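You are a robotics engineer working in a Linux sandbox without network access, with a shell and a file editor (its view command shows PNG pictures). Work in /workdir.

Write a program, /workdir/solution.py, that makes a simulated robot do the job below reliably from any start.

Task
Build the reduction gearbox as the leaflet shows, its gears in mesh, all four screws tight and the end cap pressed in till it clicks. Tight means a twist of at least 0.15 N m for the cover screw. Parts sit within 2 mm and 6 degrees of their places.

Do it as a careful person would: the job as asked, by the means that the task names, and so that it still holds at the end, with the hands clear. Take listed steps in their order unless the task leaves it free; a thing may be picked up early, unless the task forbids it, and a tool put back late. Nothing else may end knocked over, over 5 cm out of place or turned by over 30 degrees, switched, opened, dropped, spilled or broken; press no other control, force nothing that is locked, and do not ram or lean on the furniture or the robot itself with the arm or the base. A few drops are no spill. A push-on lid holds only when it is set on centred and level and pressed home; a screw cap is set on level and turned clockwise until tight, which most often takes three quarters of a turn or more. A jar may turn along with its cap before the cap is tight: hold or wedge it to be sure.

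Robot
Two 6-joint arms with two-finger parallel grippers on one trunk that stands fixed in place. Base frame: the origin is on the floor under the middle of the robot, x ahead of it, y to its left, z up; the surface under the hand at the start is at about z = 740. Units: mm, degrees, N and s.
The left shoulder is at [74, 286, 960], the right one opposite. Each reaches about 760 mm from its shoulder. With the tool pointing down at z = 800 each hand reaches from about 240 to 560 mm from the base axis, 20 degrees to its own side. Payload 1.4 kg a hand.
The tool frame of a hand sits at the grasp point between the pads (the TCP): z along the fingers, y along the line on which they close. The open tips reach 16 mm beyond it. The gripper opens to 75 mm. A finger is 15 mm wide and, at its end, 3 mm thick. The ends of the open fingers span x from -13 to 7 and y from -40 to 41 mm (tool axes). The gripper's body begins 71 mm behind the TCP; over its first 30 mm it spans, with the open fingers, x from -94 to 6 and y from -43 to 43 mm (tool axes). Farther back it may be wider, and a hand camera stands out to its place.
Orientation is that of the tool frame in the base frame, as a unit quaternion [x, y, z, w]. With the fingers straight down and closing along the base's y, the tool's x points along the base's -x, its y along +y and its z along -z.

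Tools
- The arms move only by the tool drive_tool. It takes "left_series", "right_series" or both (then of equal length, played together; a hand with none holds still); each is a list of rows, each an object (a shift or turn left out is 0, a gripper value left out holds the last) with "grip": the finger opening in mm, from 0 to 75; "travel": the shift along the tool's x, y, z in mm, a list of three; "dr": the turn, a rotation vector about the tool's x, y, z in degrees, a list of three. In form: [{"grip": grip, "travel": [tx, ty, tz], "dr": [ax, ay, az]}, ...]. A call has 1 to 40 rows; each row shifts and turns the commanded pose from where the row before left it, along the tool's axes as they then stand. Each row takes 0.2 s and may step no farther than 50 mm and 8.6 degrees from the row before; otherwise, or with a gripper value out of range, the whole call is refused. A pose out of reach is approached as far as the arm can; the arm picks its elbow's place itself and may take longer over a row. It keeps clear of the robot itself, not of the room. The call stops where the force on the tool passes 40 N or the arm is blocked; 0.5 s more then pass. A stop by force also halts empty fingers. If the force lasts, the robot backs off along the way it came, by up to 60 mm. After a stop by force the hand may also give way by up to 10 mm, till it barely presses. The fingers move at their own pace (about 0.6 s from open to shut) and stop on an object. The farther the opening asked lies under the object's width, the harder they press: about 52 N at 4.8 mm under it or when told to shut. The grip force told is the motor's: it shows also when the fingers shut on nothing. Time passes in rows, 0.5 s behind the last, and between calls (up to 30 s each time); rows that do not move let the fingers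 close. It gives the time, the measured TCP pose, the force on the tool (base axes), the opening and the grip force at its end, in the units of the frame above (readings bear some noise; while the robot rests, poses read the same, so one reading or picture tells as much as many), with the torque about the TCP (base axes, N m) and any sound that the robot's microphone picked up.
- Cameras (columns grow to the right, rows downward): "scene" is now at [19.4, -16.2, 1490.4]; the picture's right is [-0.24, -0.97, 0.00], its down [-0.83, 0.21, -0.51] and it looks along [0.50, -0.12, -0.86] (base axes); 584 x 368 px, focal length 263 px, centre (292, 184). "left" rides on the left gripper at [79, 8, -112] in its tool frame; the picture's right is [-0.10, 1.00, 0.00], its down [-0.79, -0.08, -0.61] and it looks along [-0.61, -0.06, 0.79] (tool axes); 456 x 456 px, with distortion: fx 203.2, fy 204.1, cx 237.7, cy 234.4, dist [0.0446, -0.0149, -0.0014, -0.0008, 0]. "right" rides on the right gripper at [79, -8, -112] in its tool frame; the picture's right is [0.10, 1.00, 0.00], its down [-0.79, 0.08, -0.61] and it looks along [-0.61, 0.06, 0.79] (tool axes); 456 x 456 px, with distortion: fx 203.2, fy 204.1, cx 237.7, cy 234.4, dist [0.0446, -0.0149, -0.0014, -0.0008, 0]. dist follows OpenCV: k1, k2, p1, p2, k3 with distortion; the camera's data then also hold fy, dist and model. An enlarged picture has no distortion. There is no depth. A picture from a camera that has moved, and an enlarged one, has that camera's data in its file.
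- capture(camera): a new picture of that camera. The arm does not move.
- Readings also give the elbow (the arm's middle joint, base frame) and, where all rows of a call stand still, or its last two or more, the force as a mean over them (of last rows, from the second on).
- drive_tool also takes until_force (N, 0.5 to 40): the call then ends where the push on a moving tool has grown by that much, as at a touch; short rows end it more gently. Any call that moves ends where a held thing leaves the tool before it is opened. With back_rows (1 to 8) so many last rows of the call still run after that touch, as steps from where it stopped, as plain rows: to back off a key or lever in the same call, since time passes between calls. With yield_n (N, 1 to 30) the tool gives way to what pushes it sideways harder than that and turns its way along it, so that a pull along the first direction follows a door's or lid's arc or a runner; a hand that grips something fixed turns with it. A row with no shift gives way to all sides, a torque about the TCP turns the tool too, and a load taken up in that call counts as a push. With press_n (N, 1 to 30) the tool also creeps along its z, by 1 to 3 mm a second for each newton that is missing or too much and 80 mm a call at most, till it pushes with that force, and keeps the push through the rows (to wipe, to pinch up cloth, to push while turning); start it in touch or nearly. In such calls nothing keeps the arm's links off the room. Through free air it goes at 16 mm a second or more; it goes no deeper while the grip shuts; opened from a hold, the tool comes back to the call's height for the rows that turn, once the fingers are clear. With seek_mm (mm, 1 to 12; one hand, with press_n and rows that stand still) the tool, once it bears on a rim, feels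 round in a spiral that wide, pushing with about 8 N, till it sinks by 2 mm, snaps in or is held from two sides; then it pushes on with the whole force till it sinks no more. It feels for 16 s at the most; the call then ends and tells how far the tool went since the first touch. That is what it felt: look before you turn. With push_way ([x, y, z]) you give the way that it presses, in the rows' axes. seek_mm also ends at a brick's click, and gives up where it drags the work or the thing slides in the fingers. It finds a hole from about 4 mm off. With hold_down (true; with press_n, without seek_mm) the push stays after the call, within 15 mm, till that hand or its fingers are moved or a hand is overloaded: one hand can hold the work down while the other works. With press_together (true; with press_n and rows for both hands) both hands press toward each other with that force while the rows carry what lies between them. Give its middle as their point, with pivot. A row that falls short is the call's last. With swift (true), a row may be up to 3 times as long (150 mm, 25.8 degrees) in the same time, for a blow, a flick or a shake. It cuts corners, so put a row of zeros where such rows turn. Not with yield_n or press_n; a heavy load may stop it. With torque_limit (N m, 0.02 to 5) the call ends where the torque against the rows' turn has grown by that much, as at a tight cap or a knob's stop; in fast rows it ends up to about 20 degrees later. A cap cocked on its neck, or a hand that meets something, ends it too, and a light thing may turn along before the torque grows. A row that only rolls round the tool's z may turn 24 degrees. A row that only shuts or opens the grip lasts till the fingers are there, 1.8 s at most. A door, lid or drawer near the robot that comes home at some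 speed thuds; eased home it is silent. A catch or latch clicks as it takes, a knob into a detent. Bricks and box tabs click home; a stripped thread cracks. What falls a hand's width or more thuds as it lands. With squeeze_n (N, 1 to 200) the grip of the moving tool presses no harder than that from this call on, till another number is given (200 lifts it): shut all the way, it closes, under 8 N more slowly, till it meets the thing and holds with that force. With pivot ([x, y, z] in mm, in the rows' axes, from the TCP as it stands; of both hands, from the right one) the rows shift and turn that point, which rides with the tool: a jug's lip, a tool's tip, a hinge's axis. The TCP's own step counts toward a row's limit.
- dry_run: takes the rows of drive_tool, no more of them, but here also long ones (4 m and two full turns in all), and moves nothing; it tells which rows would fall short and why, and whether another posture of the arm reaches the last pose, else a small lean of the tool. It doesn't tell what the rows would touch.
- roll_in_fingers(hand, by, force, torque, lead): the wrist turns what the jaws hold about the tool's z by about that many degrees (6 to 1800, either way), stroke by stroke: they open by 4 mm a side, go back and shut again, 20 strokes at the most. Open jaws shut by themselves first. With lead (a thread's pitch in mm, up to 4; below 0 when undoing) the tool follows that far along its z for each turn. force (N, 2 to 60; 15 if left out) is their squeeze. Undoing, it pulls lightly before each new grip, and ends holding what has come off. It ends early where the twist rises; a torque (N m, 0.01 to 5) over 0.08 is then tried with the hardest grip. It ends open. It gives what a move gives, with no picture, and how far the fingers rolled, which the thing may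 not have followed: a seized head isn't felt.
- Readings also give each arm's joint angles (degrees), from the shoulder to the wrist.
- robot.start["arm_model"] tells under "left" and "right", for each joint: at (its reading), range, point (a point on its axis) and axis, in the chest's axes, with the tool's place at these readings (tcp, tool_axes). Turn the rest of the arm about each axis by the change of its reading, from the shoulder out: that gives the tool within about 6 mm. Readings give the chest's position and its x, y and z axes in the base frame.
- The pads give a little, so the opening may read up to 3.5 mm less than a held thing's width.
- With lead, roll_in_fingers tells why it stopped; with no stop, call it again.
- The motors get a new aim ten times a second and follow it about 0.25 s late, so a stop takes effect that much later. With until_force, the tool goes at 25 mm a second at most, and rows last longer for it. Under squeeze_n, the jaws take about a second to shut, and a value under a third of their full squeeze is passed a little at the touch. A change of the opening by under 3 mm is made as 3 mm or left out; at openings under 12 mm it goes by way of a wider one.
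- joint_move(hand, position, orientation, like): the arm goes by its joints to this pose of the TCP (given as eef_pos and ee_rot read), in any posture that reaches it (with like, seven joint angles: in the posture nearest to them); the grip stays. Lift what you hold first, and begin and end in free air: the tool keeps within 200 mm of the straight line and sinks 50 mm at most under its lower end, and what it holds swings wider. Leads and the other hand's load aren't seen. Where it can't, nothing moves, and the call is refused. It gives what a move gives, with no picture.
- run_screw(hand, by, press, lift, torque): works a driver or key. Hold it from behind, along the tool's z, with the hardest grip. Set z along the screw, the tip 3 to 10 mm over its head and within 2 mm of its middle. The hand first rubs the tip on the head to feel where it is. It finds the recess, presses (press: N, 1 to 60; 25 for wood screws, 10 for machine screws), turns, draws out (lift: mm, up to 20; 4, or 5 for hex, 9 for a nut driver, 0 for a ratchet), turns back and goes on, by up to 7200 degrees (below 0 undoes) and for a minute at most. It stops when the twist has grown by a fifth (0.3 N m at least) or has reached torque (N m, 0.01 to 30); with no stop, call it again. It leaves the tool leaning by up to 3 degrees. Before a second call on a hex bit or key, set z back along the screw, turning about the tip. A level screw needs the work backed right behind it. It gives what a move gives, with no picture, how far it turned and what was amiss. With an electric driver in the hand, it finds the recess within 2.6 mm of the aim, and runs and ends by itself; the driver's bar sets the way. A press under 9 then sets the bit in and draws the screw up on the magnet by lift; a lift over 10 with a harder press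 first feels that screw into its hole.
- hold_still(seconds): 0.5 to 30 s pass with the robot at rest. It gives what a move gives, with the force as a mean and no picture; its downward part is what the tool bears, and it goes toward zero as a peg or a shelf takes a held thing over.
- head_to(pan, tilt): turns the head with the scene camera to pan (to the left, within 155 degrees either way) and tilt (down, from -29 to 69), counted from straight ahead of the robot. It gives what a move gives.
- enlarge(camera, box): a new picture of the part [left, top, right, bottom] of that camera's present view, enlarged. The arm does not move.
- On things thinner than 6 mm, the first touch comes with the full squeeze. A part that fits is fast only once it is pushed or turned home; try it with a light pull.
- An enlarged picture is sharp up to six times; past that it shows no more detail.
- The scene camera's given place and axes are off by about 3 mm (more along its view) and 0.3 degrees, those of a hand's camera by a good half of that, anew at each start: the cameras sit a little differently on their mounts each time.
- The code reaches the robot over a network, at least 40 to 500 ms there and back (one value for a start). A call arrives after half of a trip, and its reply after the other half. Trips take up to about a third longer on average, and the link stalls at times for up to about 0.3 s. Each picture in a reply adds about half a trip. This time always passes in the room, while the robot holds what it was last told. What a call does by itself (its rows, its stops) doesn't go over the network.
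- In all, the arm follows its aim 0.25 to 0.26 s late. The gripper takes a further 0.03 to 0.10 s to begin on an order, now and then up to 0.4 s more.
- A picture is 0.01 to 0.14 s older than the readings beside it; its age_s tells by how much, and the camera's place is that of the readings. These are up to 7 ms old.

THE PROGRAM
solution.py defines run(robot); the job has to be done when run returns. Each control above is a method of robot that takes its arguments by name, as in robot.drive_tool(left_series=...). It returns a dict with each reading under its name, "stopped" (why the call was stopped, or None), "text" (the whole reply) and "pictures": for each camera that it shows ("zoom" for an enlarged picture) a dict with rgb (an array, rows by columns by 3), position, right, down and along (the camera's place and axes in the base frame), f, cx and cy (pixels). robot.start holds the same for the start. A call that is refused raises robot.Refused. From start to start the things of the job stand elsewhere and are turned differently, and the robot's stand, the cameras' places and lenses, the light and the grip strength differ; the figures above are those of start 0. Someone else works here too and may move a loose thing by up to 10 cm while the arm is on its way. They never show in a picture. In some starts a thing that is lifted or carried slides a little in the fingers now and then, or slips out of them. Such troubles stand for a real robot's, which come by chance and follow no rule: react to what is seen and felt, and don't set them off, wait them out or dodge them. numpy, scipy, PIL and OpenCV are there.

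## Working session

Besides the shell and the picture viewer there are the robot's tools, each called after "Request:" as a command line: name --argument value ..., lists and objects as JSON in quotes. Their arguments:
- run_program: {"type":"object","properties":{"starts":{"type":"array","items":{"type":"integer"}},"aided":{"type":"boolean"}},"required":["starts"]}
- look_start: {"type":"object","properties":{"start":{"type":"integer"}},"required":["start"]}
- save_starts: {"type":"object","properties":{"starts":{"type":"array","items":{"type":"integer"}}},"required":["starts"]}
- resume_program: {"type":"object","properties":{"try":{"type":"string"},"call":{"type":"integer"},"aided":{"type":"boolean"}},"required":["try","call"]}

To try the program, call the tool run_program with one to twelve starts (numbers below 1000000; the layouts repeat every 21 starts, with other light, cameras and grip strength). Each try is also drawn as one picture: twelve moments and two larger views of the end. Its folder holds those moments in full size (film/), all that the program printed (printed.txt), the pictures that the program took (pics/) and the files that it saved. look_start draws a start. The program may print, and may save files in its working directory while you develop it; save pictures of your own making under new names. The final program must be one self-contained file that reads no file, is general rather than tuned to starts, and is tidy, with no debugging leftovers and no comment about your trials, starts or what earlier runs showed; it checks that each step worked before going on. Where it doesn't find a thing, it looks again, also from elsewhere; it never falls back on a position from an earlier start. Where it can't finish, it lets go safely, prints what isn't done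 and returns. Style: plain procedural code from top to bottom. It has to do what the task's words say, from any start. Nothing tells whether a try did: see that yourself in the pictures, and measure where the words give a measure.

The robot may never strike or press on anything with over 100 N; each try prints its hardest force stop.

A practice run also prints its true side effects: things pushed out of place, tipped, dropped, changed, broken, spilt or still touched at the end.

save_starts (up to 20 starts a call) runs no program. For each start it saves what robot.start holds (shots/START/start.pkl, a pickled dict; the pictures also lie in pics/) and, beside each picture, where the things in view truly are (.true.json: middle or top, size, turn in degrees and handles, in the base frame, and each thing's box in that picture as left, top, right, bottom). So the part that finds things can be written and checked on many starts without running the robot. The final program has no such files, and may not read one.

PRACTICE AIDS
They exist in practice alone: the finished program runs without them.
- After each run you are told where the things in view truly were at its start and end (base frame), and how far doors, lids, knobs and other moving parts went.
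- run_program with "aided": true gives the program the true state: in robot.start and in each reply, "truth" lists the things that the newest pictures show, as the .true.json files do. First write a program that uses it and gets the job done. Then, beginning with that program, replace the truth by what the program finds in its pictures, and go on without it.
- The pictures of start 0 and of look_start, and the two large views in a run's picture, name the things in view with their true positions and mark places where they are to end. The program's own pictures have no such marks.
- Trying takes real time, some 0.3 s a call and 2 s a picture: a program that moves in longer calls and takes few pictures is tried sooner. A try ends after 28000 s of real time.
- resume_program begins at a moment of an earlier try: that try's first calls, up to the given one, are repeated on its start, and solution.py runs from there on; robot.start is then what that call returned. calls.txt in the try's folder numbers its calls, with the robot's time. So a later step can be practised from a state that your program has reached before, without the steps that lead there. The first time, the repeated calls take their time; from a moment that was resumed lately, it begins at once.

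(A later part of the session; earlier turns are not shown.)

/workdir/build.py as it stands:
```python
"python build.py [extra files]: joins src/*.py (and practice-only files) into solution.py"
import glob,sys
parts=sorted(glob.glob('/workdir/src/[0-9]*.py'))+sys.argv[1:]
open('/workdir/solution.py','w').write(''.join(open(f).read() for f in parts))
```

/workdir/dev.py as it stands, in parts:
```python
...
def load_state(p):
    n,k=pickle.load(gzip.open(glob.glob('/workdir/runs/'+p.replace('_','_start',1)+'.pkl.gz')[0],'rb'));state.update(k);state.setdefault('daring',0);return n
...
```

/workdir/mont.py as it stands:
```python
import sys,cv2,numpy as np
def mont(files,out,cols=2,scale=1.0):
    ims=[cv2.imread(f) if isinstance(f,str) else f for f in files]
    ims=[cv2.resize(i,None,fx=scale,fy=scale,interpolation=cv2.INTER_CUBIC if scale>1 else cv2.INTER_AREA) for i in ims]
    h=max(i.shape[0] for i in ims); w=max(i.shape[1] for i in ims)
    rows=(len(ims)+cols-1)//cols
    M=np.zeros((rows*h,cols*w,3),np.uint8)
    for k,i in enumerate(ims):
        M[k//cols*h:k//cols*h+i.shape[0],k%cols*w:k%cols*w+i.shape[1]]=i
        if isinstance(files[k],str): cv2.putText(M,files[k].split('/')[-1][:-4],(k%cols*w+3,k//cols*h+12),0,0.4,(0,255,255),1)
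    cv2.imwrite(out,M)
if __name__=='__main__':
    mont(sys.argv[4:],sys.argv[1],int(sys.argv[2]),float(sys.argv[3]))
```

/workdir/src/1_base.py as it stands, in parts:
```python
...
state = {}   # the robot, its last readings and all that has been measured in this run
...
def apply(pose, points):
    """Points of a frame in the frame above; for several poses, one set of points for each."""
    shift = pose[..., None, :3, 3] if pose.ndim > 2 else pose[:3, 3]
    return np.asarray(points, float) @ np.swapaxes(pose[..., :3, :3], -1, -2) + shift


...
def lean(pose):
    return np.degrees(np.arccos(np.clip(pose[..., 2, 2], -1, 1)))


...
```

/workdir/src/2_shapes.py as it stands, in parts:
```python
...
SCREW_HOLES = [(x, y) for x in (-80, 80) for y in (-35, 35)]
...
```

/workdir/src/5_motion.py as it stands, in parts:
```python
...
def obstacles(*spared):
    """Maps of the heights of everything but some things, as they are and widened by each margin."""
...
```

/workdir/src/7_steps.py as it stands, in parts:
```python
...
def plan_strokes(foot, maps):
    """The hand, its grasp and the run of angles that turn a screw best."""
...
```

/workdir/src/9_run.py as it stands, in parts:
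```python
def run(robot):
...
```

```bash
cd /workdir && cat > t76.py <<'EOF'
"plan_strokes: old and new split agree"
from dev import *
load_state('052_172/step11');state['shunned']=[]
for x,y in SCREW_HOLES:
    h,g,a=plan_strokes(apply(state['housing']['pose'],[x,y,41]),obstacles())
    print(h,round(180-lean(g)),len(a),a[0].round(),a[-1].round())
rng=np.random.default_rng(0)
for _ in range(2000):
    angles=np.arange(120,-121,-10.);fine=rng.random(25)<rng.random()
    a=max((run[good] for run, good in zip(*(np.split(each, np.flatnonzero(~fine)) for each in (angles, fine)))), key=len)
    runs = np.split(np.arange(len(angles)), np.flatnonzero(~fine))
    b = angles[max((run[fine[run]] for run in runs), key=len)]
    assert np.array_equal(a,b)
print('same')
EOF
python t76.py; grep strokes runs/052_start172/log.txt
```

```text
right 15 21 117.0 -83.0
right 15 21 130.0 -70.0
right 15 21 116.0 -84.0
right 15 21 125.0 -75.0
same
[557 965s]   strokes right tilt 15 range 200
[633 1111s]   strokes right tilt 15 range 200
[710 1275s]   strokes right tilt 15 range 200
[831 1511s]   strokes right tilt 15 range 200
```

```bash
cd /workdir && rm -rf src_bak10 && cp -r src src_bak10 && python build.py tests/log.py && python -c "import ast;ast.parse(open('solution.py').read())"
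```

```text
(no output)
```

Request:
run_program --starts '[180,181,182,183,184,185,186,187,188,189,190,191]'

```text
start 180: the program ran to its end; ended at 1792 s after 799 calls; force stops 1, the hardest at 40 N; side effects: none; picture: runs/053_start180/film.png
truly, at the start (base frame, mm): gearbox housing middle [431.0, -288.0, 769.0], turned 92.0 degrees; sealed bearing middle [295.0, 75.0, 744.0], turned 3.0 degrees; sealed bearing middle [477.0, -82.0, 744.0], turned -89.0 degrees; sealed bearing middle [469.0, 309.0, 744.0], turned 139.0 degrees; sealed bearing middle [460.0, 54.0, 744.0], turned 113.0 degrees; sealed bearing middle [622.0, 177.0, 744.0], turned 92.0 degrees; sealed bearing middle [664.0, 37.0, 744.0], turned -161.0 degrees; output shaft middle [381.0, 14.0, 780.0], turned -4.0 degrees; cluster gear shaft middle [595.0, -94.0, 768.0], turned -93.0 degrees; input pinion shaft middle [373.0, 328.0, 780.0], turned 2.0 degrees; gearbox cover middle [593.0, -308.0, 749.0], turned 88.0 degrees; end cap middle [403.0, -126.0, 746.0], turned -156.0 degrees; cover screw middle [274.0, 1.0, 745.0], turned -135.0 degrees; cover screw middle [327.0, -358.0, 745.0], turned 131.0 degrees; cover screw middle [371.0, -419.0, 745.0], turned 168.0 degrees; red hex key middle [440.0, -490.0, 796.0], turned -90.0 degrees
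truly, at the end (base frame, mm): gearbox housing middle [381.0, -136.0, 769.0], turned 121.0 degrees; sealed bearing middle [358.0, -98.0, 751.0], turned -11.0 degrees; sealed bearing middle [404.0, -175.0, 751.0], turned -98.0 degrees; sealed bearing middle [357.0, -98.0, 800.0], turned 85.0 degrees; sealed bearing middle [381.0, -136.0, 751.0], turned 84.0 degrees; sealed bearing middle [404.0, -175.0, 800.0], turned 174.0 degrees; output shaft middle [357.0, -97.0, 788.0], turned -20.0 degrees; cluster gear shaft middle [381.0, -136.0, 776.0], turned -76.0 degrees; input pinion shaft middle [404.0, -175.0, 788.0], turned -57.0 degrees; gearbox cover middle [381.0, -136.0, 799.0], turned -59.0 degrees; end cap middle [381.0, -136.0, 810.0], turned -155.0 degrees; red hex key middle [440.0, -490.0, 796.0], turned -90.0 degrees

start 181: the program ran to its end; ended at 1908 s after 896 calls; force stops 0; side effects: none; picture: runs/053_start181/film.png
truly, at the start (base frame, mm): gearbox housing middle [578.0, -44.0, 769.0], turned -85.0 degrees; sealed bearing middle [612.0, 121.0, 744.0], turned -86.0 degrees; sealed bearing middle [404.0, -10.0, 744.0], turned -134.0 degrees; sealed bearing middle [578.0, 222.0, 744.0], turned 65.0 degrees; sealed bearing middle [438.0, 104.0, 744.0], turned 86.0 degrees; sealed bearing middle [487.0, 232.0, 744.0], turned 169.0 degrees; output shaft middle [520.0, 313.0, 780.0], turned 150.0 degrees; cluster gear shaft middle [532.0, 130.0, 768.0], turned -23.0 degrees; input pinion shaft middle [572.0, 432.0, 780.0], turned 57.0 degrees; gearbox cover middle [643.0, -308.0, 749.0], turned 77.0 degrees; end cap middle [430.0, -122.0, 746.0], turned 96.0 degrees; cover screw middle [465.0, -202.0, 745.0],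 turned 61.0 degrees; cover screw middle [374.0, -285.0, 745.0], turned -117.0 degrees; cover screw middle [418.0, -455.0, 745.0], turned 66.0 degrees; cover screw middle [404.0, -365.0, 745.0], turned -18.0 degrees; red hex key middle [540.0, -390.0, 796.0], turned -90.0 degrees
truly, at the end (base frame, mm): gearbox housing middle [477.0, -26.0, 769.0], turned -92.0 degrees; sealed bearing middle [479.0, 19.0, 800.0], turned -153.0 degrees; sealed bearing middle [476.0, -71.0, 800.0], turned 6.0 degrees; sealed bearing middle [476.0, -71.0, 751.0], turned 111.0 degrees; output shaft middle [479.0, 19.0, 788.0], turned 134.0 degrees; cluster gear shaft middle [477.0, -26.0, 776.0], turned -26.0 degrees; input pinion shaft middle [476.0, -71.0, 788.0], turned -8.0 degrees; gearbox cover middle [477.0, -26.0, 799.0], turned -92.0 degrees; end cap middle [477.0, -26.0, 810.0], turned 94.0 degrees

start 182: the program ran to its end; ended at 1312 s after 775 calls; force stops 0; side effects: none; picture: runs/053_start182/film.png
truly, at the start (base frame, mm): gearbox housing middle [380.0, 93.0, 769.0], turned -89.0 degrees; sealed bearing middle [548.0, 143.0, 744.0], turned -40.0 degrees; sealed bearing middle [486.0, 18.0, 744.0], turned 74.0 degrees; sealed bearing middle [468.0, 260.0, 744.0], turned -33.0 degrees; sealed bearing middle [485.0, 69.0, 744.0], turned -77.0 degrees; sealed bearing middle [384.0, 322.0, 744.0], turned 75.0 degrees; sealed bearing middle [604.0, 133.0, 744.0], turned 98.0 degrees; output shaft middle [427.0, 492.0, 780.0], turned -99.0 degrees; cluster gear shaft middle [694.0, 418.0, 768.0], turned -47.0 degrees; input pinion shaft middle [655.0, 193.0, 780.0], turned 80.0 degrees; gearbox cover middle [655.0, -59.0,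 749.0], turned 86.0 degrees; end cap middle [559.0, -77.0, 746.0], turned 104.0 degrees; cover screw middle [480.0, -106.0, 745.0], turned 100.0 degrees; cover screw middle [349.0, -87.0, 745.0], turned -67.0 degrees; cover screw middle [330.0, -142.0, 745.0], turned -93.0 degrees; cover screw middle [532.0, -210.0, 745.0], turned 166.0 degrees
truly, at the end (base frame, mm): gearbox housing middle [380.0, 93.0, 769.0], turned -89.0 degrees; sealed bearing middle [379.0, 138.0, 751.0], turned -52.0 degrees; sealed bearing middle [380.0, 93.0, 751.0], turned -28.0 degrees; sealed bearing middle [381.0, 48.0, 800.0], turned -74.0 degrees; sealed bearing middle [381.0, 48.0, 751.0], turned -88.0 degrees; sealed bearing middle [380.0, 138.0, 800.0], turned 50.0 degrees; sealed bearing middle [381.0, 92.0, 800.0], turned 83.0 degrees; output shaft middle [379.0, 138.0, 788.0], turned -153.0 degrees; input pinion shaft middle [381.0, 47.0, 788.0], turned 54.0 degrees; gearbox cover middle [381.0, 93.0, 799.0], turned 91.0 degrees; end cap middle [381.0, 93.0, 810.0], turned 123.0 degrees; cover screw middle [414.0, 174.0, 794.0], turned -173.0 degrees; cover screw middle [417.0, 14.0, 794.0], turned -178.0 degrees; cover screw middle [347.0, 12.0, 794.0], turned -167.0 degrees; cover screw middle [344.0, 172.0, 794.0], turned -156.0 degrees

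start 183: the program ran to its end; ended at 1831 s after 905 calls; force stops 0; side effects: none; picture: runs/053_start183/film.png
truly, at the start (base frame, mm): gearbox housing middle [492.0, -133.0, 769.0], turned -141.0 degrees; sealed bearing middle [543.0, 46.0, 744.0], turned 93.0 degrees; sealed bearing middle [412.0, 130.0, 744.0], turned 179.0 degrees; sealed bearing middle [526.0, 286.0, 744.0], turned 8.0 degrees; sealed bearing middle [700.0, 113.0, 744.0], turned 107.0 degrees; sealed bearing middle [597.0, 25.0, 744.0], turned -114.0 degrees; sealed bearing middle [491.0, 45.0, 744.0], turned 28.0 degrees; output shaft middle [503.0, 141.0, 780.0], turned -34.0 degrees; cluster gear shaft middle [653.0, -53.0, 768.0], turned 167.0 degrees; input pinion shaft middle [740.0, 232.0, 780.0], turned -36.0 degrees; gearbox cover middle [700.0, -443.0, 749.0], turned -176.0 degrees; end cap middle [582.0, -296.0, 746.0], turned 113.0 degrees; cover screw middle [450.0, -328.0, 756.0], turned -90.0 degrees; cover screw middle [471.0, -389.0, 745.0], turned -49.0 degrees; cover screw middle [469.0, -498.0, 745.0], turned -176.0 degrees; red hex key middle [540.0, -440.0, 796.0], turned -90.0 degrees
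truly, at the end (base frame, mm): gearbox housing middle [445.0, -77.0, 769.0], turned -96.0 degrees; sealed bearing middle [445.0, -77.0, 751.0], turned 102.0 degrees; sealed bearing middle [450.0, -32.0, 751.0], turned 172.0 degrees; sealed bearing middle [445.0, -77.0, 800.0], turned -43.0 degrees; sealed bearing middle [450.0, -32.0, 800.0], turned 87.0 degrees; sealed bearing middle [441.0, -122.0, 800.0], turned -134.0 degrees; sealed bearing middle [441.0, -122.0, 751.0], turned 67.0 degrees; output shaft middle [450.0, -32.0, 788.0], turned -54.0 degrees; cluster gear shaft middle [445.0, -77.0, 776.0], turned 161.0 degrees; input pinion shaft middle [441.0, -122.0, 788.0], turned -83.0 degrees; gearbox cover middle [445.0, -77.0, 799.0], turned -96.0 degrees; end cap middle [445.0, -77.0, 810.0], turned 153.0 degrees; cover screw middle [472.0, -161.0, 794.0], turned -92.0 degrees; cover screw middle [489.0, -1.0, 794.0], turned 58.0 degrees

start 184: the program ran to its end; ended at 1542 s after 868 calls; force stops 0; side effects: none; picture: runs/053_start184/film.png
truly, at the start (base frame, mm): gearbox housing middle [592.0, 43.0, 769.0], turned -124.0 degrees; sealed bearing middle [382.0, -93.0, 744.0], turned 38.0 degrees; sealed bearing middle [499.0, 416.0, 744.0], turned 91.0 degrees; sealed bearing middle [412.0, 9.0, 744.0], turned -67.0 degrees; sealed bearing middle [420.0, 323.0, 744.0], turned -87.0 degrees; sealed bearing middle [368.0, 168.0, 744.0], turned 179.0 degrees; sealed bearing middle [526.0, 356.0, 744.0], turned 170.0 degrees; output shaft middle [654.0, -144.0, 780.0], turned -164.0 degrees; cluster gear shaft middle [374.0, 94.0, 768.0], turned -59.0 degrees; gearbox cover middle [729.0, -290.0, 749.0], turned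 0.0 degrees; end cap middle [510.0, -124.0, 746.0], turned -86.0 degrees; cover screw middle [569.0, -207.0, 745.0], turned -17.0 degrees; cover screw middle [461.0, -208.0, 745.0], turned 173.0 degrees; cover screw middle [403.0, -396.0, 745.0], turned 146.0 degrees; red hex key middle [490.0, -340.0, 796.0], turned -90.0 degrees
truly, at the end (base frame, mm): gearbox housing middle [475.0, 12.0, 769.0], turned -95.0 degrees; sealed bearing middle [470.0, -33.0, 751.0], turned 34.0 degrees; sealed bearing middle [474.0, 12.0, 800.0], turned 41.0 degrees; sealed bearing middle [479.0, 57.0, 800.0], turned -147.0 degrees; sealed bearing middle [479.0, 57.0, 751.0], turned -163.0 degrees; sealed bearing middle [474.0, 12.0, 751.0], turned 162.0 degrees; sealed bearing middle [470.0, -33.0, 800.0], turned 122.0 degrees; output shaft middle [479.0, 57.0, 788.0], turned -136.0 degrees; cluster gear shaft middle [474.0, 12.0, 776.0], turned -46.0 degrees; input pinion shaft middle [470.0, -33.0, 788.0], turned 69.0 degrees; gearbox cover middle [474.0, 12.0, 799.0], turned 85.0 degrees; end cap middle [474.0, 12.0, 810.0], turned -119.0 degrees; cover screw middle [447.0, 95.0, 794.0], turned 108.0 degrees; cover screw middle [502.0, -71.0, 794.0], turned 166.0 degrees

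start 185: the program ran to its end; ended at 771 s after 488 calls; force stops 0; side effects: none; picture: runs/053_start185/film.png
truly, at the start (base frame, mm): gearbox housing middle [524.0, -184.0, 769.0], turned -92.0 degrees; sealed bearing middle [356.0, 99.0, 744.0], turned -62.0 degrees; sealed bearing middle [420.0, -117.0, 744.0], turned 22.0 degrees; sealed bearing middle [409.0, 26.0, 744.0], turned 116.0 degrees; sealed bearing middle [383.0, 159.0, 744.0], turned -158.0 degrees; sealed bearing middle [709.0, 149.0, 744.0], turned 16.0 degrees; sealed bearing middle [341.0, -77.0, 744.0], turned -25.0 degrees; output shaft middle [532.0, -3.0, 779.0], turned 68.0 degrees; cluster gear shaft middle [670.0, -62.0, 768.0], turned 3.0 degrees; input pinion shaft middle [426.0, 244.0, 780.0], turned -47.0 degrees; gearbox cover middle [649.0, -220.0, 749.0], turned 96.0 degrees; end cap middle [345.0, -310.0, 746.0], turned -175.0 degrees; cover screw middle [355.0, -181.0, 745.0], turned -70.0 degrees; cover screw middle [430.0, -262.0, 745.0], turned 82.0 degrees; cover screw middle [375.0, -550.0, 745.0], turned -50.0 degrees; red hex key middle [490.0, -490.0, 796.0], turned -90.0 degrees
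truly, at the end (base frame, mm): gearbox housing middle [431.0, -107.0, 769.0], turned -77.0 degrees; sealed bearing middle [421.0, -63.0, 751.0], turned -79.0 degrees; sealed bearing middle [431.0, -107.0, 800.0], turned 47.0 degrees; sealed bearing middle [431.0, -107.0, 751.0], turned 70.0 degrees; sealed bearing middle [441.0, -151.0, 800.0], turned 169.0 degrees; sealed bearing middle [421.0, -63.0, 810.0], turned -29.0 degrees; output shaft middle [421.0, -63.0, 788.0], turned 66.0 degrees; cluster gear shaft middle [431.0, -107.0, 776.0], turned 18.0 degrees; input pinion shaft middle [441.0, -151.0, 788.0], turned -76.0 degrees; gearbox cover middle [431.0, -107.0, 799.0], turned 103.0 degrees; end cap middle [345.0, -310.0, 746.0], turned -175.0 degrees; cover screw middle [580.0, -421.0, 745.0], turned 170.0 degrees; cover screw middle [375.0, -550.0, 745.0], turned -50.0 degrees
Stopped because the bearing can't be reached for pressing. Not done: cover bearing, screw, screw, screw, screw, end cap.

start 186: the program ran to its end; ended at 1381 s after 824 calls; force stops 0; side effects: none; picture: runs/053_start186/film.png
truly, at the start (base frame, mm): gearbox housing middle [359.0, -50.0, 769.0], turned 128.0 degrees; sealed bearing middle [465.0, 222.0, 744.0], turned -69.0 degrees; sealed bearing middle [299.0, 315.0, 744.0], turned -117.0 degrees; sealed bearing middle [295.0, 384.0, 744.0], turned -148.0 degrees; sealed bearing middle [378.0, 386.0, 744.0], turned 60.0 degrees; sealed bearing middle [384.0, 148.0, 744.0], turned 145.0 degrees; sealed bearing middle [642.0, 399.0, 744.0], turned 16.0 degrees; output shaft middle [381.0, 244.0, 780.0], turned -155.0 degrees; cluster gear shaft middle [634.0, 269.0, 768.0], turned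 -78.0 degrees; input pinion shaft middle [445.0, 470.0, 780.0], turned 155.0 degrees; gearbox cover middle [611.0, -375.0, 749.0], turned 95.0 degrees; end cap middle [526.0, -17.0, 746.0], turned -105.0 degrees; cover screw middle [530.0, -82.0, 745.0], turned -116.0 degrees; cover screw middle [471.0, -219.0, 745.0], turned -135.0 degrees; cover screw middle [350.0, -272.0, 756.0], turned -90.0 degrees; cover screw middle [594.0, -236.0, 745.0], turned 118.0 degrees
truly, at the end (base frame, mm): gearbox housing middle [359.0, -49.0, 769.0], turned 128.0 degrees; sealed bearing middle [359.0, -49.0, 751.0], turned -106.0 degrees; sealed bearing middle [332.0, -14.0, 751.0], turned -170.0 degrees; sealed bearing middle [359.0, -49.0, 800.0], turned 127.0 degrees; sealed bearing middle [386.0, -85.0, 800.0], turned -11.0 degrees; sealed bearing middle [386.0, -85.0, 751.0], turned 121.0 degrees; sealed bearing middle [331.0, -14.0, 800.0], turned -53.0 degrees; output shaft middle [331.0, -14.0, 788.0], turned 171.0 degrees; cluster gear shaft middle [359.0, -49.0, 776.0], turned -129.0 degrees; input pinion shaft middle [386.0, -85.0, 788.0], turned 87.0 degrees; gearbox cover middle [359.0, -49.0, 799.0], turned -52.0 degrees; end cap middle [359.0, -49.0, 810.0], turned -99.0 degrees; cover screw middle [436.0, -91.0, 794.0], turned 25.0 degrees; cover screw middle [338.0, 35.0, 794.0], turned -161.0 degrees; cover screw middle [381.0, -134.0, 794.0], turned -126.0 degrees; cover screw middle [282.0, -8.0, 794.0], turned 73.0 degrees

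start 187: the program ran to its end; ended at 1706 s after 911 calls; force stops 0; side effects: none; picture: runs/053_start187/film.png
truly, at the start (base frame, mm): gearbox housing middle [537.0, -139.0, 769.0], turned 94.0 degrees; sealed bearing middle [473.0, 314.0, 744.0], turned -135.0 degrees; sealed bearing middle [608.0, 17.0, 744.0], turned -164.0 degrees; sealed bearing middle [389.0, -22.0, 744.0], turned -91.0 degrees; sealed bearing middle [528.0, 198.0, 744.0], turned 171.0 degrees; sealed bearing middle [366.0, 164.0, 744.0], turned -166.0 degrees; sealed bearing middle [674.0, 372.0, 744.0], turned 16.0 degrees; output shaft middle [736.0, 236.0, 780.0], turned 82.0 degrees; cluster gear shaft middle [425.0, 86.0, 768.0], turned 151.0 degrees; input pinion shaft middle [409.0, 298.0, 780.0], turned 29.0 degrees; gearbox cover middle [635.0, -365.0, 749.0], turned -101.0 degrees; end cap middle [364.0, -131.0, 746.0], turned 46.0 degrees; cover screw middle [425.0, -162.0, 745.0], turned 117.0 degrees; cover screw middle [336.0, -296.0, 745.0], turned 164.0 degrees; cover screw middle [464.0, -318.0, 745.0], turned -81.0 degrees; cover screw middle [367.0, -482.0, 745.0], turned -123.0 degrees
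truly, at the end (base frame, mm): gearbox housing middle [480.0, -56.0, 769.0], turned 93.0 degrees; sealed bearing middle [480.0, -56.0, 800.0], turned -179.0 degrees; sealed bearing middle [483.0, -101.0, 800.0], turned -177.0 degrees; sealed bearing middle [483.0, -101.0, 751.0], turned -61.0 degrees; sealed bearing middle [478.0, -11.0, 751.0], turned 145.0 degrees; sealed bearing middle [481.0, -56.0, 751.0], turned 145.0 degrees; sealed bearing middle [478.0, -11.0, 800.0], turned -27.0 degrees; output shaft middle [483.0, -101.0, 788.0], turned 32.0 degrees; cluster gear shaft middle [481.0, -56.0, 776.0], turned 126.0 degrees; input pinion shaft middle [478.0, -11.0, 788.0], turned 4.0 degrees; gearbox cover middle [480.0, -56.0, 799.0], turned 93.0 degrees; end cap middle [480.0, -56.0, 810.0], turned 46.0 degrees; cover screw middle [441.0, 22.0, 794.0], turned 105.0 degrees; cover screw middle [520.0, -134.0, 794.0], turned -124.0 degrees; red hex key middle [490.0, -390.0, 796.0], turned -90.0 degrees

start 188: the program ran to its end; ended at 1214 s after 706 calls; force stops 0; side effects: none; picture: runs/053_start188/film.png
truly, at the start (base frame, mm): gearbox housing middle [379.0, -152.0, 769.0], turned -111.0 degrees; sealed bearing middle [348.0, 111.0, 744.0], turned 156.0 degrees; sealed bearing middle [433.0, 93.0, 744.0], turned 163.0 degrees; sealed bearing middle [459.0, 337.0, 744.0], turned 17.0 degrees; sealed bearing middle [502.0, -36.0, 744.0], turned -141.0 degrees; sealed bearing middle [409.0, 15.0, 744.0], turned -36.0 degrees; output shaft middle [359.0, 251.0, 780.0], turned 112.0 degrees; cluster gear shaft middle [507.0, 136.0, 768.0], turned -79.0 degrees; input pinion shaft middle [561.0, -77.0, 780.0],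 turned -50.0 degrees; gearbox cover middle [602.0, -384.0, 749.0], turned -72.0 degrees; end cap middle [514.0, -166.0, 746.0], turned 15.0 degrees; cover screw middle [643.0, -224.0, 745.0], turned -96.0 degrees; cover screw middle [439.0, -390.0, 745.0], turned -100.0 degrees; cover screw middle [400.0, -372.0, 756.0], turned -90.0 degrees; cover screw middle [356.0, -460.0, 745.0], turned 179.0 degrees; red hex key middle [490.0, -440.0, 796.0], turned -90.0 degrees
truly, at the end (base frame, mm): gearbox housing middle [379.0, -152.0, 769.0], turned -111.0 degrees; sealed bearing middle [362.0, -193.0, 800.0], turned 122.0 degrees; sealed bearing middle [395.0, -110.0, 751.0], turned 139.0 degrees; sealed bearing middle [395.0, -110.0, 800.0], turned -36.0 degrees; sealed bearing middle [363.0, -194.0, 751.0], turned -149.0 degrees; sealed bearing middle [379.0, -152.0, 751.0], turned -28.0 degrees; output shaft middle [395.0, -110.0, 788.0], turned 76.0 degrees; cluster gear shaft middle [379.0, -152.0, 776.0], turned -100.0 degrees; input pinion shaft middle [362.0, -194.0, 788.0], turned -56.0 degrees; gearbox cover middle [379.0, -152.0, 799.0], turned -111.0 degrees; end cap middle [379.0, -152.0, 810.0], turned 24.0 degrees; cover screw middle [318.0, -214.0, 794.0], turned -94.0 degrees; red hex key middle [490.0, -440.0, 796.0], turned -90.0 degrees

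start 189: the program ran to its end; ended at 555 s after 367 calls; force stops 0; side effects: none; picture: runs/053_start189/film.png
truly, at the start (base frame, mm): gearbox housing middle [469.0, -63.0, 769.0], turned 88.0 degrees; sealed bearing middle [578.0, -189.0, 744.0], turned 119.0 degrees; sealed bearing middle [444.0, 195.0, 744.0], turned 5.0 degrees; sealed bearing middle [559.0, 20.0, 744.0], turned 156.0 degrees; sealed bearing middle [667.0, 161.0, 744.0], turned 147.0 degrees; sealed bearing middle [376.0, -101.0, 744.0], turned -180.0 degrees; sealed bearing middle [343.0, 103.0, 744.0], turned -141.0 degrees; output shaft middle [454.0, 106.0, 780.0], turned 137.0 degrees; cluster gear shaft middle [637.0, -114.0, 768.0], turned 160.0 degrees; input pinion shaft middle [340.0, 192.0, 780.0], turned -163.0 degrees; gearbox cover middle [607.0, -382.0, 749.0], turned 105.0 degrees; end cap middle [376.0, -244.0, 746.0], turned -134.0 degrees; cover screw middle [461.0, -305.0, 745.0], turned 116.0 degrees; cover screw middle [493.0, -376.0, 745.0], turned 0.0 degrees; cover screw middle [377.0, -423.0, 745.0], turned 1.0 degrees; cover screw middle [591.0, -543.0, 745.0], turned -170.0 degrees
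truly, at the end (base frame, mm): gearbox housing middle [418.0, -43.0, 769.0], turned 88.0 degrees; sealed bearing middle [417.0, -88.0, 810.0], turned 155.0 degrees; sealed bearing middle [420.0, 2.0, 751.0], turned -57.0 degrees; sealed bearing middle [417.0, -88.0, 751.0], turned 155.0 degrees; sealed bearing middle [667.0, 161.0, 744.0], turned 147.0 degrees; sealed bearing middle [373.0, -553.0, 744.0], turned 136.0 degrees; sealed bearing middle [418.0, -43.0, 751.0], turned 172.0 degrees; output shaft middle [420.0, 2.0, 788.0], turned 138.0 degrees; cluster gear shaft middle [418.0, -44.0, 776.0], turned 174.0 degrees; input pinion shaft middle [416.0, -88.0, 788.0], turned -177.0 degrees; gearbox cover middle [419.0, -43.0, 799.0], turned -92.0 degrees; end cap middle [376.0, -244.0, 746.0], turned -134.0 degrees; cover screw middle [461.0, -305.0, 745.0], turned 116.0 degrees; cover screw middle [493.0, -376.0, 745.0], turned 0.0 degrees; cover screw middle [377.0, -423.0, 745.0], turned 1.0 degrees; cover screw middle [591.0, -543.0, 745.0], turned -170.0 degrees
Stopped because the bearing can't be reached for pressing. Not done: cover bearing, cover bearing, cover bearing, screw, screw, screw, screw, end cap.

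start 190: the program ran to its end; ended at 1683 s after 837 calls; force stops 0; side effects: none; picture: runs/053_start190/film.png
truly, at the start (base frame, mm): gearbox housing middle [508.0, 82.0, 769.0], turned -174.0 degrees; sealed bearing middle [603.0, 249.0, 744.0], turned 80.0 degrees; sealed bearing middle [422.0, 367.0, 744.0], turned -84.0 degrees; sealed bearing middle [516.0, 473.0, 744.0], turned 164.0 degrees; sealed bearing middle [386.0, 456.0, 744.0], turned -108.0 degrees; sealed bearing middle [358.0, 30.0, 744.0], turned 119.0 degrees; sealed bearing middle [717.0, 406.0, 744.0], turned 84.0 degrees; output shaft middle [509.0, 219.0, 780.0], turned -52.0 degrees; cluster gear shaft middle [393.0, 277.0, 768.0], turned -42.0 degrees; input pinion shaft middle [545.0, 445.0, 783.0], turned -141.0 degrees; gearbox cover middle [571.0, -267.0, 749.0], turned 102.0 degrees; end cap middle [539.0, -51.0, 746.0], turned 22.0 degrees; cover screw middle [318.0, -56.0, 745.0], turned 84.0 degrees; cover screw middle [350.0, -178.0, 756.0], turned -90.0 degrees; cover screw middle [350.0, -222.0, 756.0], turned -90.0 degrees; cover screw middle [292.0, -214.0, 745.0], turned -104.0 degrees
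truly, at the end (base frame, mm): gearbox housing middle [425.0, 95.0, 769.0], turned 157.0 degrees; sealed bearing middle [425.0, 96.0, 751.0], turned -17.0 degrees; sealed bearing middle [467.0, 78.0, 751.0], turned -122.0 degrees; sealed bearing middle [425.0, 96.0, 800.0], turned 120.0 degrees; sealed bearing middle [384.0, 113.0, 800.0], turned -163.0 degrees; sealed bearing middle [384.0, 113.0, 751.0], turned -176.0 degrees; sealed bearing middle [467.0, 78.0, 800.0], turned 46.0 degrees; output shaft middle [384.0, 113.0, 788.0], turned -98.0 degrees; cluster gear shaft middle [426.0, 96.0, 776.0], turned -64.0 degrees; gearbox cover middle [425.0, 96.0, 799.0], turned 157.0 degrees; end cap middle [425.0, 96.0, 810.0], turned 44.0 degrees; cover screw middle [365.0, 159.0, 794.0], turned 64.0 degrees; cover screw middle [338.0, 94.0, 794.0], turned -90.0 degrees

start 191: the program ran to its end; ended at 1504 s after 803 calls; force stops 0; side effects: none; picture: runs/053_start191/film.png
truly, at the start (base frame, mm): gearbox housing middle [499.0, 4.0, 769.0], turned -90.0 degrees; sealed bearing middle [356.0, -37.0, 744.0], turned -177.0 degrees; sealed bearing middle [471.0, 348.0, 744.0], turned 59.0 degrees; sealed bearing middle [603.0, 122.0, 744.0], turned -168.0 degrees; sealed bearing middle [413.0, 320.0, 744.0], turned 167.0 degrees; sealed bearing middle [456.0, 142.0, 744.0], turned -127.0 degrees; sealed bearing middle [388.0, 78.0, 744.0], turned 67.0 degrees; output shaft middle [394.0, 400.0, 780.0], turned 21.0 degrees; cluster gear shaft middle [612.0, -16.0, 768.0], turned -22.0 degrees; input pinion shaft middle [427.0, 246.0, 780.0], turned 84.0 degrees; gearbox cover middle [719.0, -311.0, 749.0], turned -176.0 degrees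; end cap middle [470.0, -126.0, 746.0], turned -100.0 degrees; cover screw middle [556.0, -136.0, 745.0], turned -12.0 degrees; cover screw middle [400.0, -228.0, 756.0], turned -90.0 degrees; cover screw middle [400.0, -272.0, 756.0], turned -90.0 degrees; cover screw middle [330.0, -384.0, 745.0], turned -168.0 degrees
truly, at the end (base frame, mm): gearbox housing middle [499.0, 4.0, 769.0], turned -90.0 degrees; sealed bearing middle [499.0, 49.0, 751.0], turned -160.0 degrees; sealed bearing middle [499.0, 49.0, 800.0], turned 26.0 degrees; sealed bearing middle [499.0, -41.0, 800.0], turned -156.0 degrees; sealed bearing middle [499.0, 4.0, 800.0], turned 138.0 degrees; sealed bearing middle [499.0, 4.0, 751.0], turned -144.0 degrees; sealed bearing middle [500.0, -41.0, 751.0], turned 53.0 degrees; output shaft middle [499.0, 49.0, 788.0], turned -21.0 degrees; cluster gear shaft middle [499.0, 4.0, 776.0], turned 37.0 degrees; input pinion shaft middle [500.0, -41.0, 788.0], turned 64.0 degrees; gearbox cover middle [499.0, 4.0, 799.0], turned -90.0 degrees; end cap middle [499.0, 4.0, 811.0], turned -143.0 degrees; cover screw middle [464.0, -76.0, 794.0], turned -98.0 degrees; cover screw middle [534.0, 84.0, 794.0], turned -53.0 degrees; cover screw middle [464.0, 84.0, 794.0], turned -146.0 degrees
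```

```bash
cd /workdir; for s in 180 181 182 183 184 185 186 187 188 189 190 191; do echo "== $s"; grep -E "TROUBLE|END|SHORT|Traceback|STOP" runs/053_start$s/log.txt | grep -v torque | cut -c1-200; done
```

```text
== 180
[485 1024s] STOP stopped in row 1 (right hand): the held thing left the tool; the commanded pose is now the
[487 1027s] TROUBLE the fingers have missed the screw < ['pick', 'fetch', 'install', 'f', 'persist', 'run']
[688 1506s] STOP stopped in row 1 (right hand): the force on the tool passed its limit at 40 N (the reading
[799 1792s] END built 15 troubles 1
== 181
[896 1908s] END built 15 troubles 0
== 182
[61 111s] TROUBLE the bearing isn't where it was < ['locate', 'pick', 'fetch', 'install', 'f', 'persist']
[775 1312s] END built 15 troubles 1
== 183
[905 1831s] END built 15 troubles 0
== 184
[241 401s] STOP stopped in row 4 (left hand): the held thing left the tool; the commanded pose is now the 
[241 401s]    SHORT [ -31. -329.  -16.] at [503. 307. 897.] 13
[241 401s] TROUBLE stopped in row 4 (left hand): the held thing left the tool; the commanded pose is now the measured one < ['require', 'move', 'travel', 'insert', 'install', 'f']
[868 1542s] END built 15 troubles 1
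== 185
[25 59s] TROUBLE the bearing isn't where it was < ['locate', 'pick', 'fetch', 'relocate', 'prepare', 'f']
[439 692s] TROUBLE the bearing can't be reached for pressing < ['require', 'press', 'install', 'f', 'persist', 'run']
[446 700s] TROUBLE the bearing can't be reached for pressing < ['require', 'press', 'install', 'f', 'persist', 'run']
[452 700s] TROUBLE the bearing can't be reached for pressing < ['require', 'press', 'install', 'f', 'persist', 'run']
[458 700s] TROUBLE the bearing can't be reached for pressing < ['require', 'press', 'install', 'f', 'persist', 'run']
[464 700s] TROUBLE the bearing can't be reached for pressing < ['require', 'press', 'install', 'f', 'persist', 'run']
[470 700s] TROUBLE the bearing can't be reached for pressing < ['require', 'press', 'install', 'f', 'persist', 'run']
[476 700s] TROUBLE the bearing can't be reached for pressing < ['require', 'press', 'install', 'f', 'persist', 'run']
[482 700s] TROUBLE the bearing can't be reached for pressing < ['require', 'press', 'install', 'f', 'persist', 'run']
[488 700s] TROUBLE the bearing can't be reached for pressing < ['require', 'press', 'install', 'f', 'persist', 'run']
[488 700s] END built 9 troubles 10
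== 186
[824 1381s] END built 15 troubles 0
== 187
[911 1706s] END built 15 troubles 0
== 188
[706 1214s] END built 15 troubles 0
== 189
[147 266s] TROUBLE the bearing isn't where it was < ['locate', 'pick', 'fetch', 'install', 'f', 'persist']
[318 482s] TROUBLE the bearing can't be reached for pressing < ['require', 'press', 'install', 'f', 'persist', 'run']
[325 490s] TROUBLE the bearing can't be reached for pressing < ['require', 'press', 'install', 'f', 'persist', 'run']
[331 490s] TROUBLE the bearing can't be reached for pressing < ['require', 'press', 'install', 'f', 'persist', 'run']
[337 490s] TROUBLE the bearing can't be reached for pressing < ['require', 'press', 'install', 'f', 'persist', 'run']
[343 490s] TROUBLE the bearing can't be reached for pressing < ['require', 'press', 'install', 'f', 'persist', 'run']
[349 490s] TROUBLE the bearing can't be reached for pressing < ['require', 'press', 'install', 'f', 'persist', 'run']
[355 490s] TROUBLE the bearing can't be reached for pressing < ['require', 'press', 'install', 'f', 'persist', 'run']
[361 490s] TROUBLE the bearing can't be reached for pressing < ['require', 'press', 'install', 'f', 'persist', 'run']
[367 490s] TROUBLE the bearing can't be reached for pressing < ['require', 'press', 'install', 'f', 'persist', 'run']
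[367 490s] END built 7 troubles 10
== 190
[292 517s] TROUBLE the cover isn't seen over the housing < ['require', 'sight', 'align', 'insert', 'install', 'f']
[837 1683s] END built 15 troubles 1
== 191
[131 208s] TROUBLE the cluster isn't where it was < ['locate', 'pick', 'fetch', 'install', 'f', 'persist']
[146 250s] TROUBLE the fingers have missed the cluster < ['pick', 'fetch', 'install', 'f', 'persist', 'run']
[166 300s] TROUBLE the fingers have missed the cluster < ['pick', 'fetch', 'install', 'f', 'persist', 'run']
[803 1504s] END built 15 troubles 3
```

```bash
cd /workdir && awk '/==== STEP 8/{f=1} f' runs/053_start189/log.txt | cut -c1-220 | head -120
```

```text
[292 449s] ==== STEP 8 bearing
[292 449s]  plan bearing [ 665. -221.  740.] lean 0 right cost 1.74 final w 28 gap 6 tilts 35 35 0.2s
[292 449s]  PICK bearing right
[294 455s]    look r bearing q 1.00 [ 0.4 -0.5 -0.7 -0.3 -0.1 -0. ]
[296 456s]    look r bearing q 0.97 [ 0.7 -0.6 -0.2  0.1  0.1  0. ]
[298 457s]    look r bearing q 0.94 [ 0.5 -0.8  0.8  0.1 -0.  -0. ]
[300 458s]    look r bearing q 0.94 [-0.5  0.  -0.9 -0.   0.1 -0. ]
[302 460s]   picked 26.6 51.5 [-1.8  0.  -1.6  0.3 -0.1  0.1]
[304 463s]    look r bearing q 0.95 [ 0.5  0.   0.1  0.  -0.1  0. ]
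[305 463s]    look r gearbox q 0.84 [-0.1 -1.7  0.9 -0.3 -0.2 -0.2]
[306 463s]    look r gearbox q 0.85 [ 0.2 -0.2  0.9 -0.3 -0.2  0. ]
[308 468s]    look r gearbox q 0.86 [ 1.1  0.8  0.6 -0.2 -0.1  0. ]
[308 468s]   aligned 48 [-0.05 -1.24 48.28] lean 0.3
[309 468s]    look r gearbox q 0.85 [ 0.1 -0.2  0.5 -0.3 -0.1  0. ]
[311 473s]    look r gearbox q 0.83 [ 0.5 -0.1  0.5 -0.2 -0.1  0. ]
[311 473s]   aligned 37 [ 0.53  0.24 36.79] lean 0.3
[312 477s]   sink 27 ok [ 0.1  -0.06 26.76] lean 0.2 [0.7, 0.8, 1.2]
[313 478s]   sink 17 ok [ 0.39  0.32 16.25] lean 0.4 [-0.3, 0.4, 1.1]
[314 480s]   sink 9 ok [ 0.33 -0.09  9.33] lean 0.2 [-0.2, -0.8, 0.6]
[314 480s]   let go 26.6
[317 482s]    look r gearbox q 0.83 [-0.5 -0.8  0.6 -0.2 -0.2  0.1]
[318 482s]    look r bearing q 1.00 [-1.5  0.2 -0.4  0.3  5.2  0. ]
[318 482s]   INSPECT bearing [-45.5    1.09  64.3 ] lean 5.2
[318 482s] TROUBLE the bearing can't be reached for pressing < ['require', 'press', 'install', 'f', 'persist', 'run']
[325 490s]  SURVEY 9s yaw 87.3 bea[431 -91]L5 hou[434 -46] bea[685 156] bea[ 380 -560] cap[ 388 -247] scr[ 602 -549]L78 scr[ 505 -381]L79 scr[ 473 -309]L78 scr[ 386 -426]L79
[325 490s] TROUBLE the bearing can't be reached for pressing < ['require', 'press', 'install', 'f', 'persist', 'run']
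[331 490s]  SURVEY 8s yaw 87.3 bea[431 -91]L5 hou[434 -46] bea[685 156] bea[ 380 -560] cap[ 388 -247] scr[ 602 -549]L78 scr[ 505 -381]L79 scr[ 473 -309]L79 scr[ 386 -427]L79
[331 490s] TROUBLE the bearing can't be reached for pressing < ['require', 'press', 'install', 'f', 'persist', 'run']
[337 490s]  SURVEY 9s yaw 87.3 bea[431 -91]L5 hou[434 -46] bea[685 156] bea[ 380 -560] cap[ 388 -247] scr[ 602 -549]L78 scr[ 505 -381]L79 scr[ 473 -309]L79 scr[ 386 -427]L79
[337 490s] TROUBLE the bearing can't be reached for pressing < ['require', 'press', 'install', 'f', 'persist', 'run']
[343 490s]  SURVEY 9s yaw 87.3 bea[431 -91]L5 hou[434 -46] bea[685 156] bea[ 380 -560] cap[ 388 -247] scr[ 602 -549]L78 scr[ 505 -381]L79 scr[ 473 -309]L79 scr[ 386 -427]L79
[343 490s] TROUBLE the bearing can't be reached for pressing < ['require', 'press', 'install', 'f', 'persist', 'run']
[349 490s]  SURVEY 9s yaw 87.3 bea[431 -91]L5 hou[434 -46] bea[685 156] bea[ 380 -560] cap[ 388 -247] scr[ 602 -549]L78 scr[ 505 -381]L79 scr[ 473 -309]L79 scr[ 386 -427]L79
[349 490s] TROUBLE the bearing can't be reached for pressing < ['require', 'press', 'install', 'f', 'persist', 'run']
[355 490s]  SURVEY 8s yaw 87.3 bea[431 -91]L5 hou[434 -46] bea[685 156] bea[ 380 -560] cap[ 388 -247] scr[ 602 -549]L78 scr[ 505 -381]L79 scr[ 473 -309]L79 scr[ 386 -426]L79
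[355 490s] TROUBLE the bearing can't be reached for pressing < ['require', 'press', 'install', 'f', 'persist', 'run']
[361 490s]  SURVEY 9s yaw 87.3 bea[431 -91]L5 hou[434 -46] bea[685 156] bea[ 380 -560] cap[ 388 -247] scr[ 602 -549]L78 scr[ 505 -381]L79 scr[ 473 -309]L79 scr[ 386 -426]L79
[361 490s] TROUBLE the bearing can't be reached for pressing < ['require', 'press', 'install', 'f', 'persist', 'run']
[367 490s]  SURVEY 8s yaw 87.3 bea[431 -91]L5 hou[434 -46] bea[685 156] bea[ 380 -560] cap[ 388 -247] scr[ 602 -549]L78 scr[ 505 -381]L79 scr[ 473 -309]L79 scr[ 386 -426]L79
[367 490s] TROUBLE the bearing can't be reached for pressing < ['require', 'press', 'install', 'f', 'persist', 'run']
[367 490s] END built 7 troubles 10
```

```bash
cd /workdir && awk '/==== STEP 8/{f=1} f' runs/053_start185/log.txt | cut -c1-200 | grep -v "look r gearbox\|look l gearbox" | head -90; grep -h "INSPECT bearing" runs/05[23]*/log.txt | awk '{print}' | sed 's/.*INSPECT bearing//' | tr -d '[]' | awk '$3>57 {print}' | sort -k5 -n -r | head -60
```

```text
[324 503s] ==== STEP 8 bearing
[324 503s]  plan bearing [381. 166. 740.] lean 0 right cost 1.08 final w 28 gap 6 tilts 28 28 0.2s
[324 503s]  PICK bearing right
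[326 508s]    look r bearing q 1.00 [-0.1  2.3  4.7  0.5  0.3  0. ]
[328 509s]    look r bearing q 0.85 [-0.8 -0.2  0.3  0.   0.1  0. ]
[330 512s]   picked 26.6 54.2 [ 0.2  0.   2.6 -0.2 -0.1 -0.2]
[332 515s]    look r bearing q 0.87 [ 0.6  1.5 -0.4  0.5  0.   0. ]
[334 515s]   aligned 48 [ 0.62 -0.16 45.52] lean 0.4
[337 522s]   aligned 37 [ 0.33  0.   38.69] lean 0.3
[338 526s]   sink 27 ok [-0.    0.41 27.46] lean 0.2 [-0.7, -0.7, 1.8]
[339 527s]   sink 17 ok [-0.31  0.33 17.39] lean 0.2 [-0.4, 0.2, 1.5]
[340 529s]   sink 9 ok [ 0.71  1.07 10.79] lean 0.1 [-2.2, -0.7, 4.4]
[340 529s]   let go 26.6
[344 531s]    look r bearing q 0.74 [ -0.8  -1.2 -12.5  -0.9   0.1  -0. ]
[344 531s]   INSPECT bearing [-44.98   0.14  54.13] lean 0.5
[351 545s]    strain [-0. -0. -2.  0.  0.  0.] at [ 444.2 -142.7  826.7] aim-here [ 0.  -0.7 -6.1] -0.3 F [-0.4, -0.7, 0.9] open 18.7
[352 546s]    strain [-0. -0. -7.  0.  0.  0.] at [ 443.3 -143.3  820.5] aim-here [ 0.9 -0.1 -0. ] -0.3 F [-0.3, -0.6, 3.4] open 18.7
[357 550s]    look r bearing q 1.00 [-1.8  0.4 -3.  -0.2 -0.2  0. ]
[357 550s]   INSPECT bearing [-45.04   0.26  54.02] lean 0.2
[357 550s] ==== STEP 9 bearing
[357 550s]  plan bearing [709. 164. 740.] lean 0 left cost 5.03 stage [374.  86. 740.] lean 0 w 28 gap 6 tilts 46 46 0.6s
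[357 550s]  plan bearing [ 348. -587.  740.] lean 0 right cost 0.10 final w 28 gap 6 tilts 10 10 0.2s
[357 550s]  PICK bearing right
[359 558s]    look r bearing q 1.00 [ 1.   3.8  1.8 -0.7 -0.4  0. ]
[361 559s]    look r bearing q 0.98 [ 0.5 -0.4  0.4 -0.3 -0.1 -0. ]
[363 560s]    look r bearing q 0.99 [-0.3  0.1  0.  -0.2  0.  -0. ]
[365 562s]   picked 26.6 54.2 [-0.2 -0.   0.4  0.1 -0.   0.1]
[367 567s]    look r bearing q 0.88 [ 1.   0.1 -0.8 -0.1 -0.2 -0. ]
[369 567s]   aligned 40 [ 0.07  1.82 38.42] lean 0.6
[378 584s]   aligned 16 [-0.55 -0.45 14.59] lean 0.3
[379 588s]   sink 9 ok [ 1.09 -0.29  9.44] lean 0.1 [-4.0, -1.3, 0.3]
[379 588s]   let go 26.6
[383 590s]    look r bearing q 0.95 [ -0.2   0.2  -4.6  -0.6 -11.9   0. ]
[383 590s]   INSPECT bearing [ 0.05 -0.8  61.58] lean 12.5
[390 604s]    strain [-0. -0. -2.  0.  0.  0.] at [438.4 -98.3 833.5] aim-here [ -0.1  -0.4 -13.2] -0.2 F [-2.1, -0.6, 1.3] open 0.0
[391 606s]    strain [-0. -0. -7.  0.  0.  0.] at [434.7 -99.  818.1] aim-here [2.9 0.1 2.2] -0.3 F [-4.2, -2.0, 4.1] open 0.0
[392 608s]    strain [ -0.  -0. -12.   0.   0.   0.] at [433.6 -99.7 817.1] aim-here [4.  0.8 3.2] -0.4 F [-0.2, -0.8, 9.1] open 0.0
[397 613s]    look r bearing q 0.69 [ 1.2  0.  -2.8  0.  -0.2  0. ]
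[397 613s]   INSPECT bearing [ 0.37 -0.38 54.19] lean 0.2
[397 613s] ==== STEP 10 bearing
[397 613s]  plan bearing [709. 164. 740.] lean 0 left cost 5.33 stage [374.  86. 740.] lean 0 w 28 gap 6 tilts 46 46 0.5s
[397 613s]  PICK bearing left
[400 629s]    look l bearing q 1.00 [-3.9  4.3 -3.6  0.7  0.2 -0. ]
[402 630s]    look l bearing q 0.93 [-0.5 -0.8 -0.3  0.2  0.2  0. ]
[404 632s]   picked 26.6 54.5 [-0.9  0.   1.7 -0.1 -0.2 -0. ]
[404 632s]  SET DOWN [374.  86. 740.] lean 0
[406 636s]    look l bearing q 0.94 [ 0.6 -0.   0.8  0.2  0.   0. ]
[408 639s]   let go 26.6
[410 641s]  plan bearing [374.  86. 740.] lean 0 right cost 0.62 final w 28 gap 6 tilts 10 10 0.2s
[410 641s]  PICK bearing right
[413 654s]    look r bearing q 1.00 [ 6.1  3.9  4.1  0.5  0.1 -0. ]
[415 655s]    look r bearing q 0.99 [-0.4 -1.1 -1.5  0.   0.2 -0. ]
[417 657s]   picked 26.6 54.1 [-0.8 -0.   0.8  0.3 -0.2  0. ]
[419 660s]    look r bearing q 0.88 [ 0.2  0.9  0.3  0.6  0.1 -0. ]
[423 666s]   aligned 48 [ 1.09  0.72 46.38] lean 0.4
[432 683s]   aligned 37 [-0.53  0.87 36.75] lean 0.2
[433 687s]   sink 27 ok [-0.02 -0.25 27.61] lean 0.2 [2.0, 1.2, 0.2]
[434 688s]   sink 17 ok [-0.09 -0.19 16.77] lean 0.2 [4.7, 3.1, -0.5]
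[435 690s]   sink 9 ok [-0.9  -0.08 10.17] lean 0.2 [0.3, 0.1, 3.3]
[435 690s]   let go 26.6
[439 692s]    look r bearing q 1.00 [ 0.8 -0.1 -3.3 -4.1  3.9  0. ]
[439 692s]   INSPECT bearing [44.92  0.39 63.63] lean 5.2
[439 692s] TROUBLE the bearing can't be reached for pressing < ['require', 'press', 'install', 'f', 'persist', 'run']
[446 700s]  SURVEY 9s yaw 103.6 bea[423 -54]L5 hou[ 437 -100] cap[ 352 -304] scr[ 359 -175]L76 scr[ 436 -254]L78 scr[ 387 -542]L77 scr[ 590 -410]L78
[446 700s] TROUBLE the bearing can't be reached for pressing < ['require', 'press', 'install', 'f', 'persist', 'run']
[452 700s]  SURVEY 9s yaw 103.7 bea[423 -54]L5 hou[ 436 -100] cap[ 352 -304] scr[ 436 -254]L78 scr[ 359 -175]L76 scr[ 387 -542]L77 scr[ 590 -410]L79
[452 700s] TROUBLE the bearing can't be reached for pressing < ['require', 'press', 'install', 'f', 'persist', 'run']
[458 700s]  SURVEY 9s yaw 103.7 bea[423 -54]L5 hou[ 436 -100] cap[ 352 -304] scr[ 359 -175]L76 scr[ 436 -254]L78 scr[ 387 -542]L77 scr[ 589 -409]L79
[458 700s] TROUBLE the bearing can't be reached for pressing < ['require', 'press', 'install', 'f', 'persist', 'run']
[464 700s]  SURVEY 9s yaw 103.6 bea[423 -54]L5 hou[ 436 -100] cap[ 352 -304] scr[ 359 -175]L76 scr[ 436 -254]L78 scr[ 387 -542]L77 scr[ 590 -410]L79
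[464 700s] TROUBLE the bearing can't be reached for pressing < ['require', 'press', 'install', 'f', 'persist', 'run']
[470 700s]  SURVEY 9s yaw 103.7 bea[423 -54]L5 hou[ 437 -100] cap[ 352 -304] scr[ 359 -175]L76 scr[ 436 -254]L78 scr[ 387 -542]L77 scr[ 590 -410]L78
[470 700s] TROUBLE the bearing can't be reached for pressing < ['require', 'press', 'install', 'f', 'persist', 'run']
[476 700s]  SURVEY 11s yaw 103.7 bea[423 -54]L5 hou[ 436 -100] cap[ 352 -304] scr[ 359 -175]L76 scr[ 387 -542]L77 scr[ 436 -254]L78 scr[ 589 -409]L79
[476 700s] TROUBLE the bearing can't be reached for pressing < ['require', 'press', 'install', 'f', 'persist', 'run']
[482 700s]  SURVEY 9s yaw 103.7 bea[423 -54]L5 hou[ 436 -100] cap[ 352 -304] scr[ 359 -175]L76 scr[ 436 -254]L78 scr[ 387 -542]L77 scr[ 590 -410]L79
[482 700s] TROUBLE the bearing can't be reached for pressing < ['require', 'press', 'install', 'f', 'persist', 'run']
[488 700s]  SURVEY 9s yaw 103.7 bea[423 -54]L5 hou[ 436 -100] cap[ 352 -304] scr[ 359 -175]L76 scr[ 436 -254]L78 scr[ 387 -542]L77 scr[ 590 -410]L79
[488 700s] TROUBLE the bearing can't be reached for pressing < ['require', 'press', 'install', 'f', 'persist', 'run']
[488 700s] END built 9 troubles 10
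 -0.6  -1.11 62.18 lean 15.6
 -0.83 -0.66 62.17 lean 13.2
  0.05 -0.8  61.58 lean 12.5
  0.85 -0.34 61.32 lean 12.3
  0.57  0.36 57.29 lean 11.7
  0.25 -0.77 58.11 lean 9.7
  0.13  0.74 58.06 lean 8.1
 -0.63 -0.32 58.6  lean 7.7
 -0.4   0.59 58.34 lean 7.7
 -0.05  0.32 58.77 lean 7.3
 -0.33  0.18 57.75 lean 6.5
 44.92  0.39 63.63 lean 5.2
 -45.5    1.09  64.3  lean 5.2
 44.94  1.44 64.65 lean 4.9
 45.5   0.57 63.97 lean 4.8
 45.3  -0.44 63.35 lean 4.7
 -45.21   0.58  64.02 lean 4.6
 45.79  0.   63.01 lean 4.5
 45.35 -0.17 64.09 lean 4.5
 45.11  0.25 63.64 lean 4.5
 -44.91   0.77  63.13 lean 4.5
 -45.58   0.42  63.69 lean 4.0
 45.14  0.   62.79 lean 3.9
 -45.37  -0.29  63.34 lean 3.9
 -44.95   0.44  63.86 lean 3.8
 -45.08   0.7   63.92 lean 3.7
 45.49  0.15 63.06 lean 0.2
```

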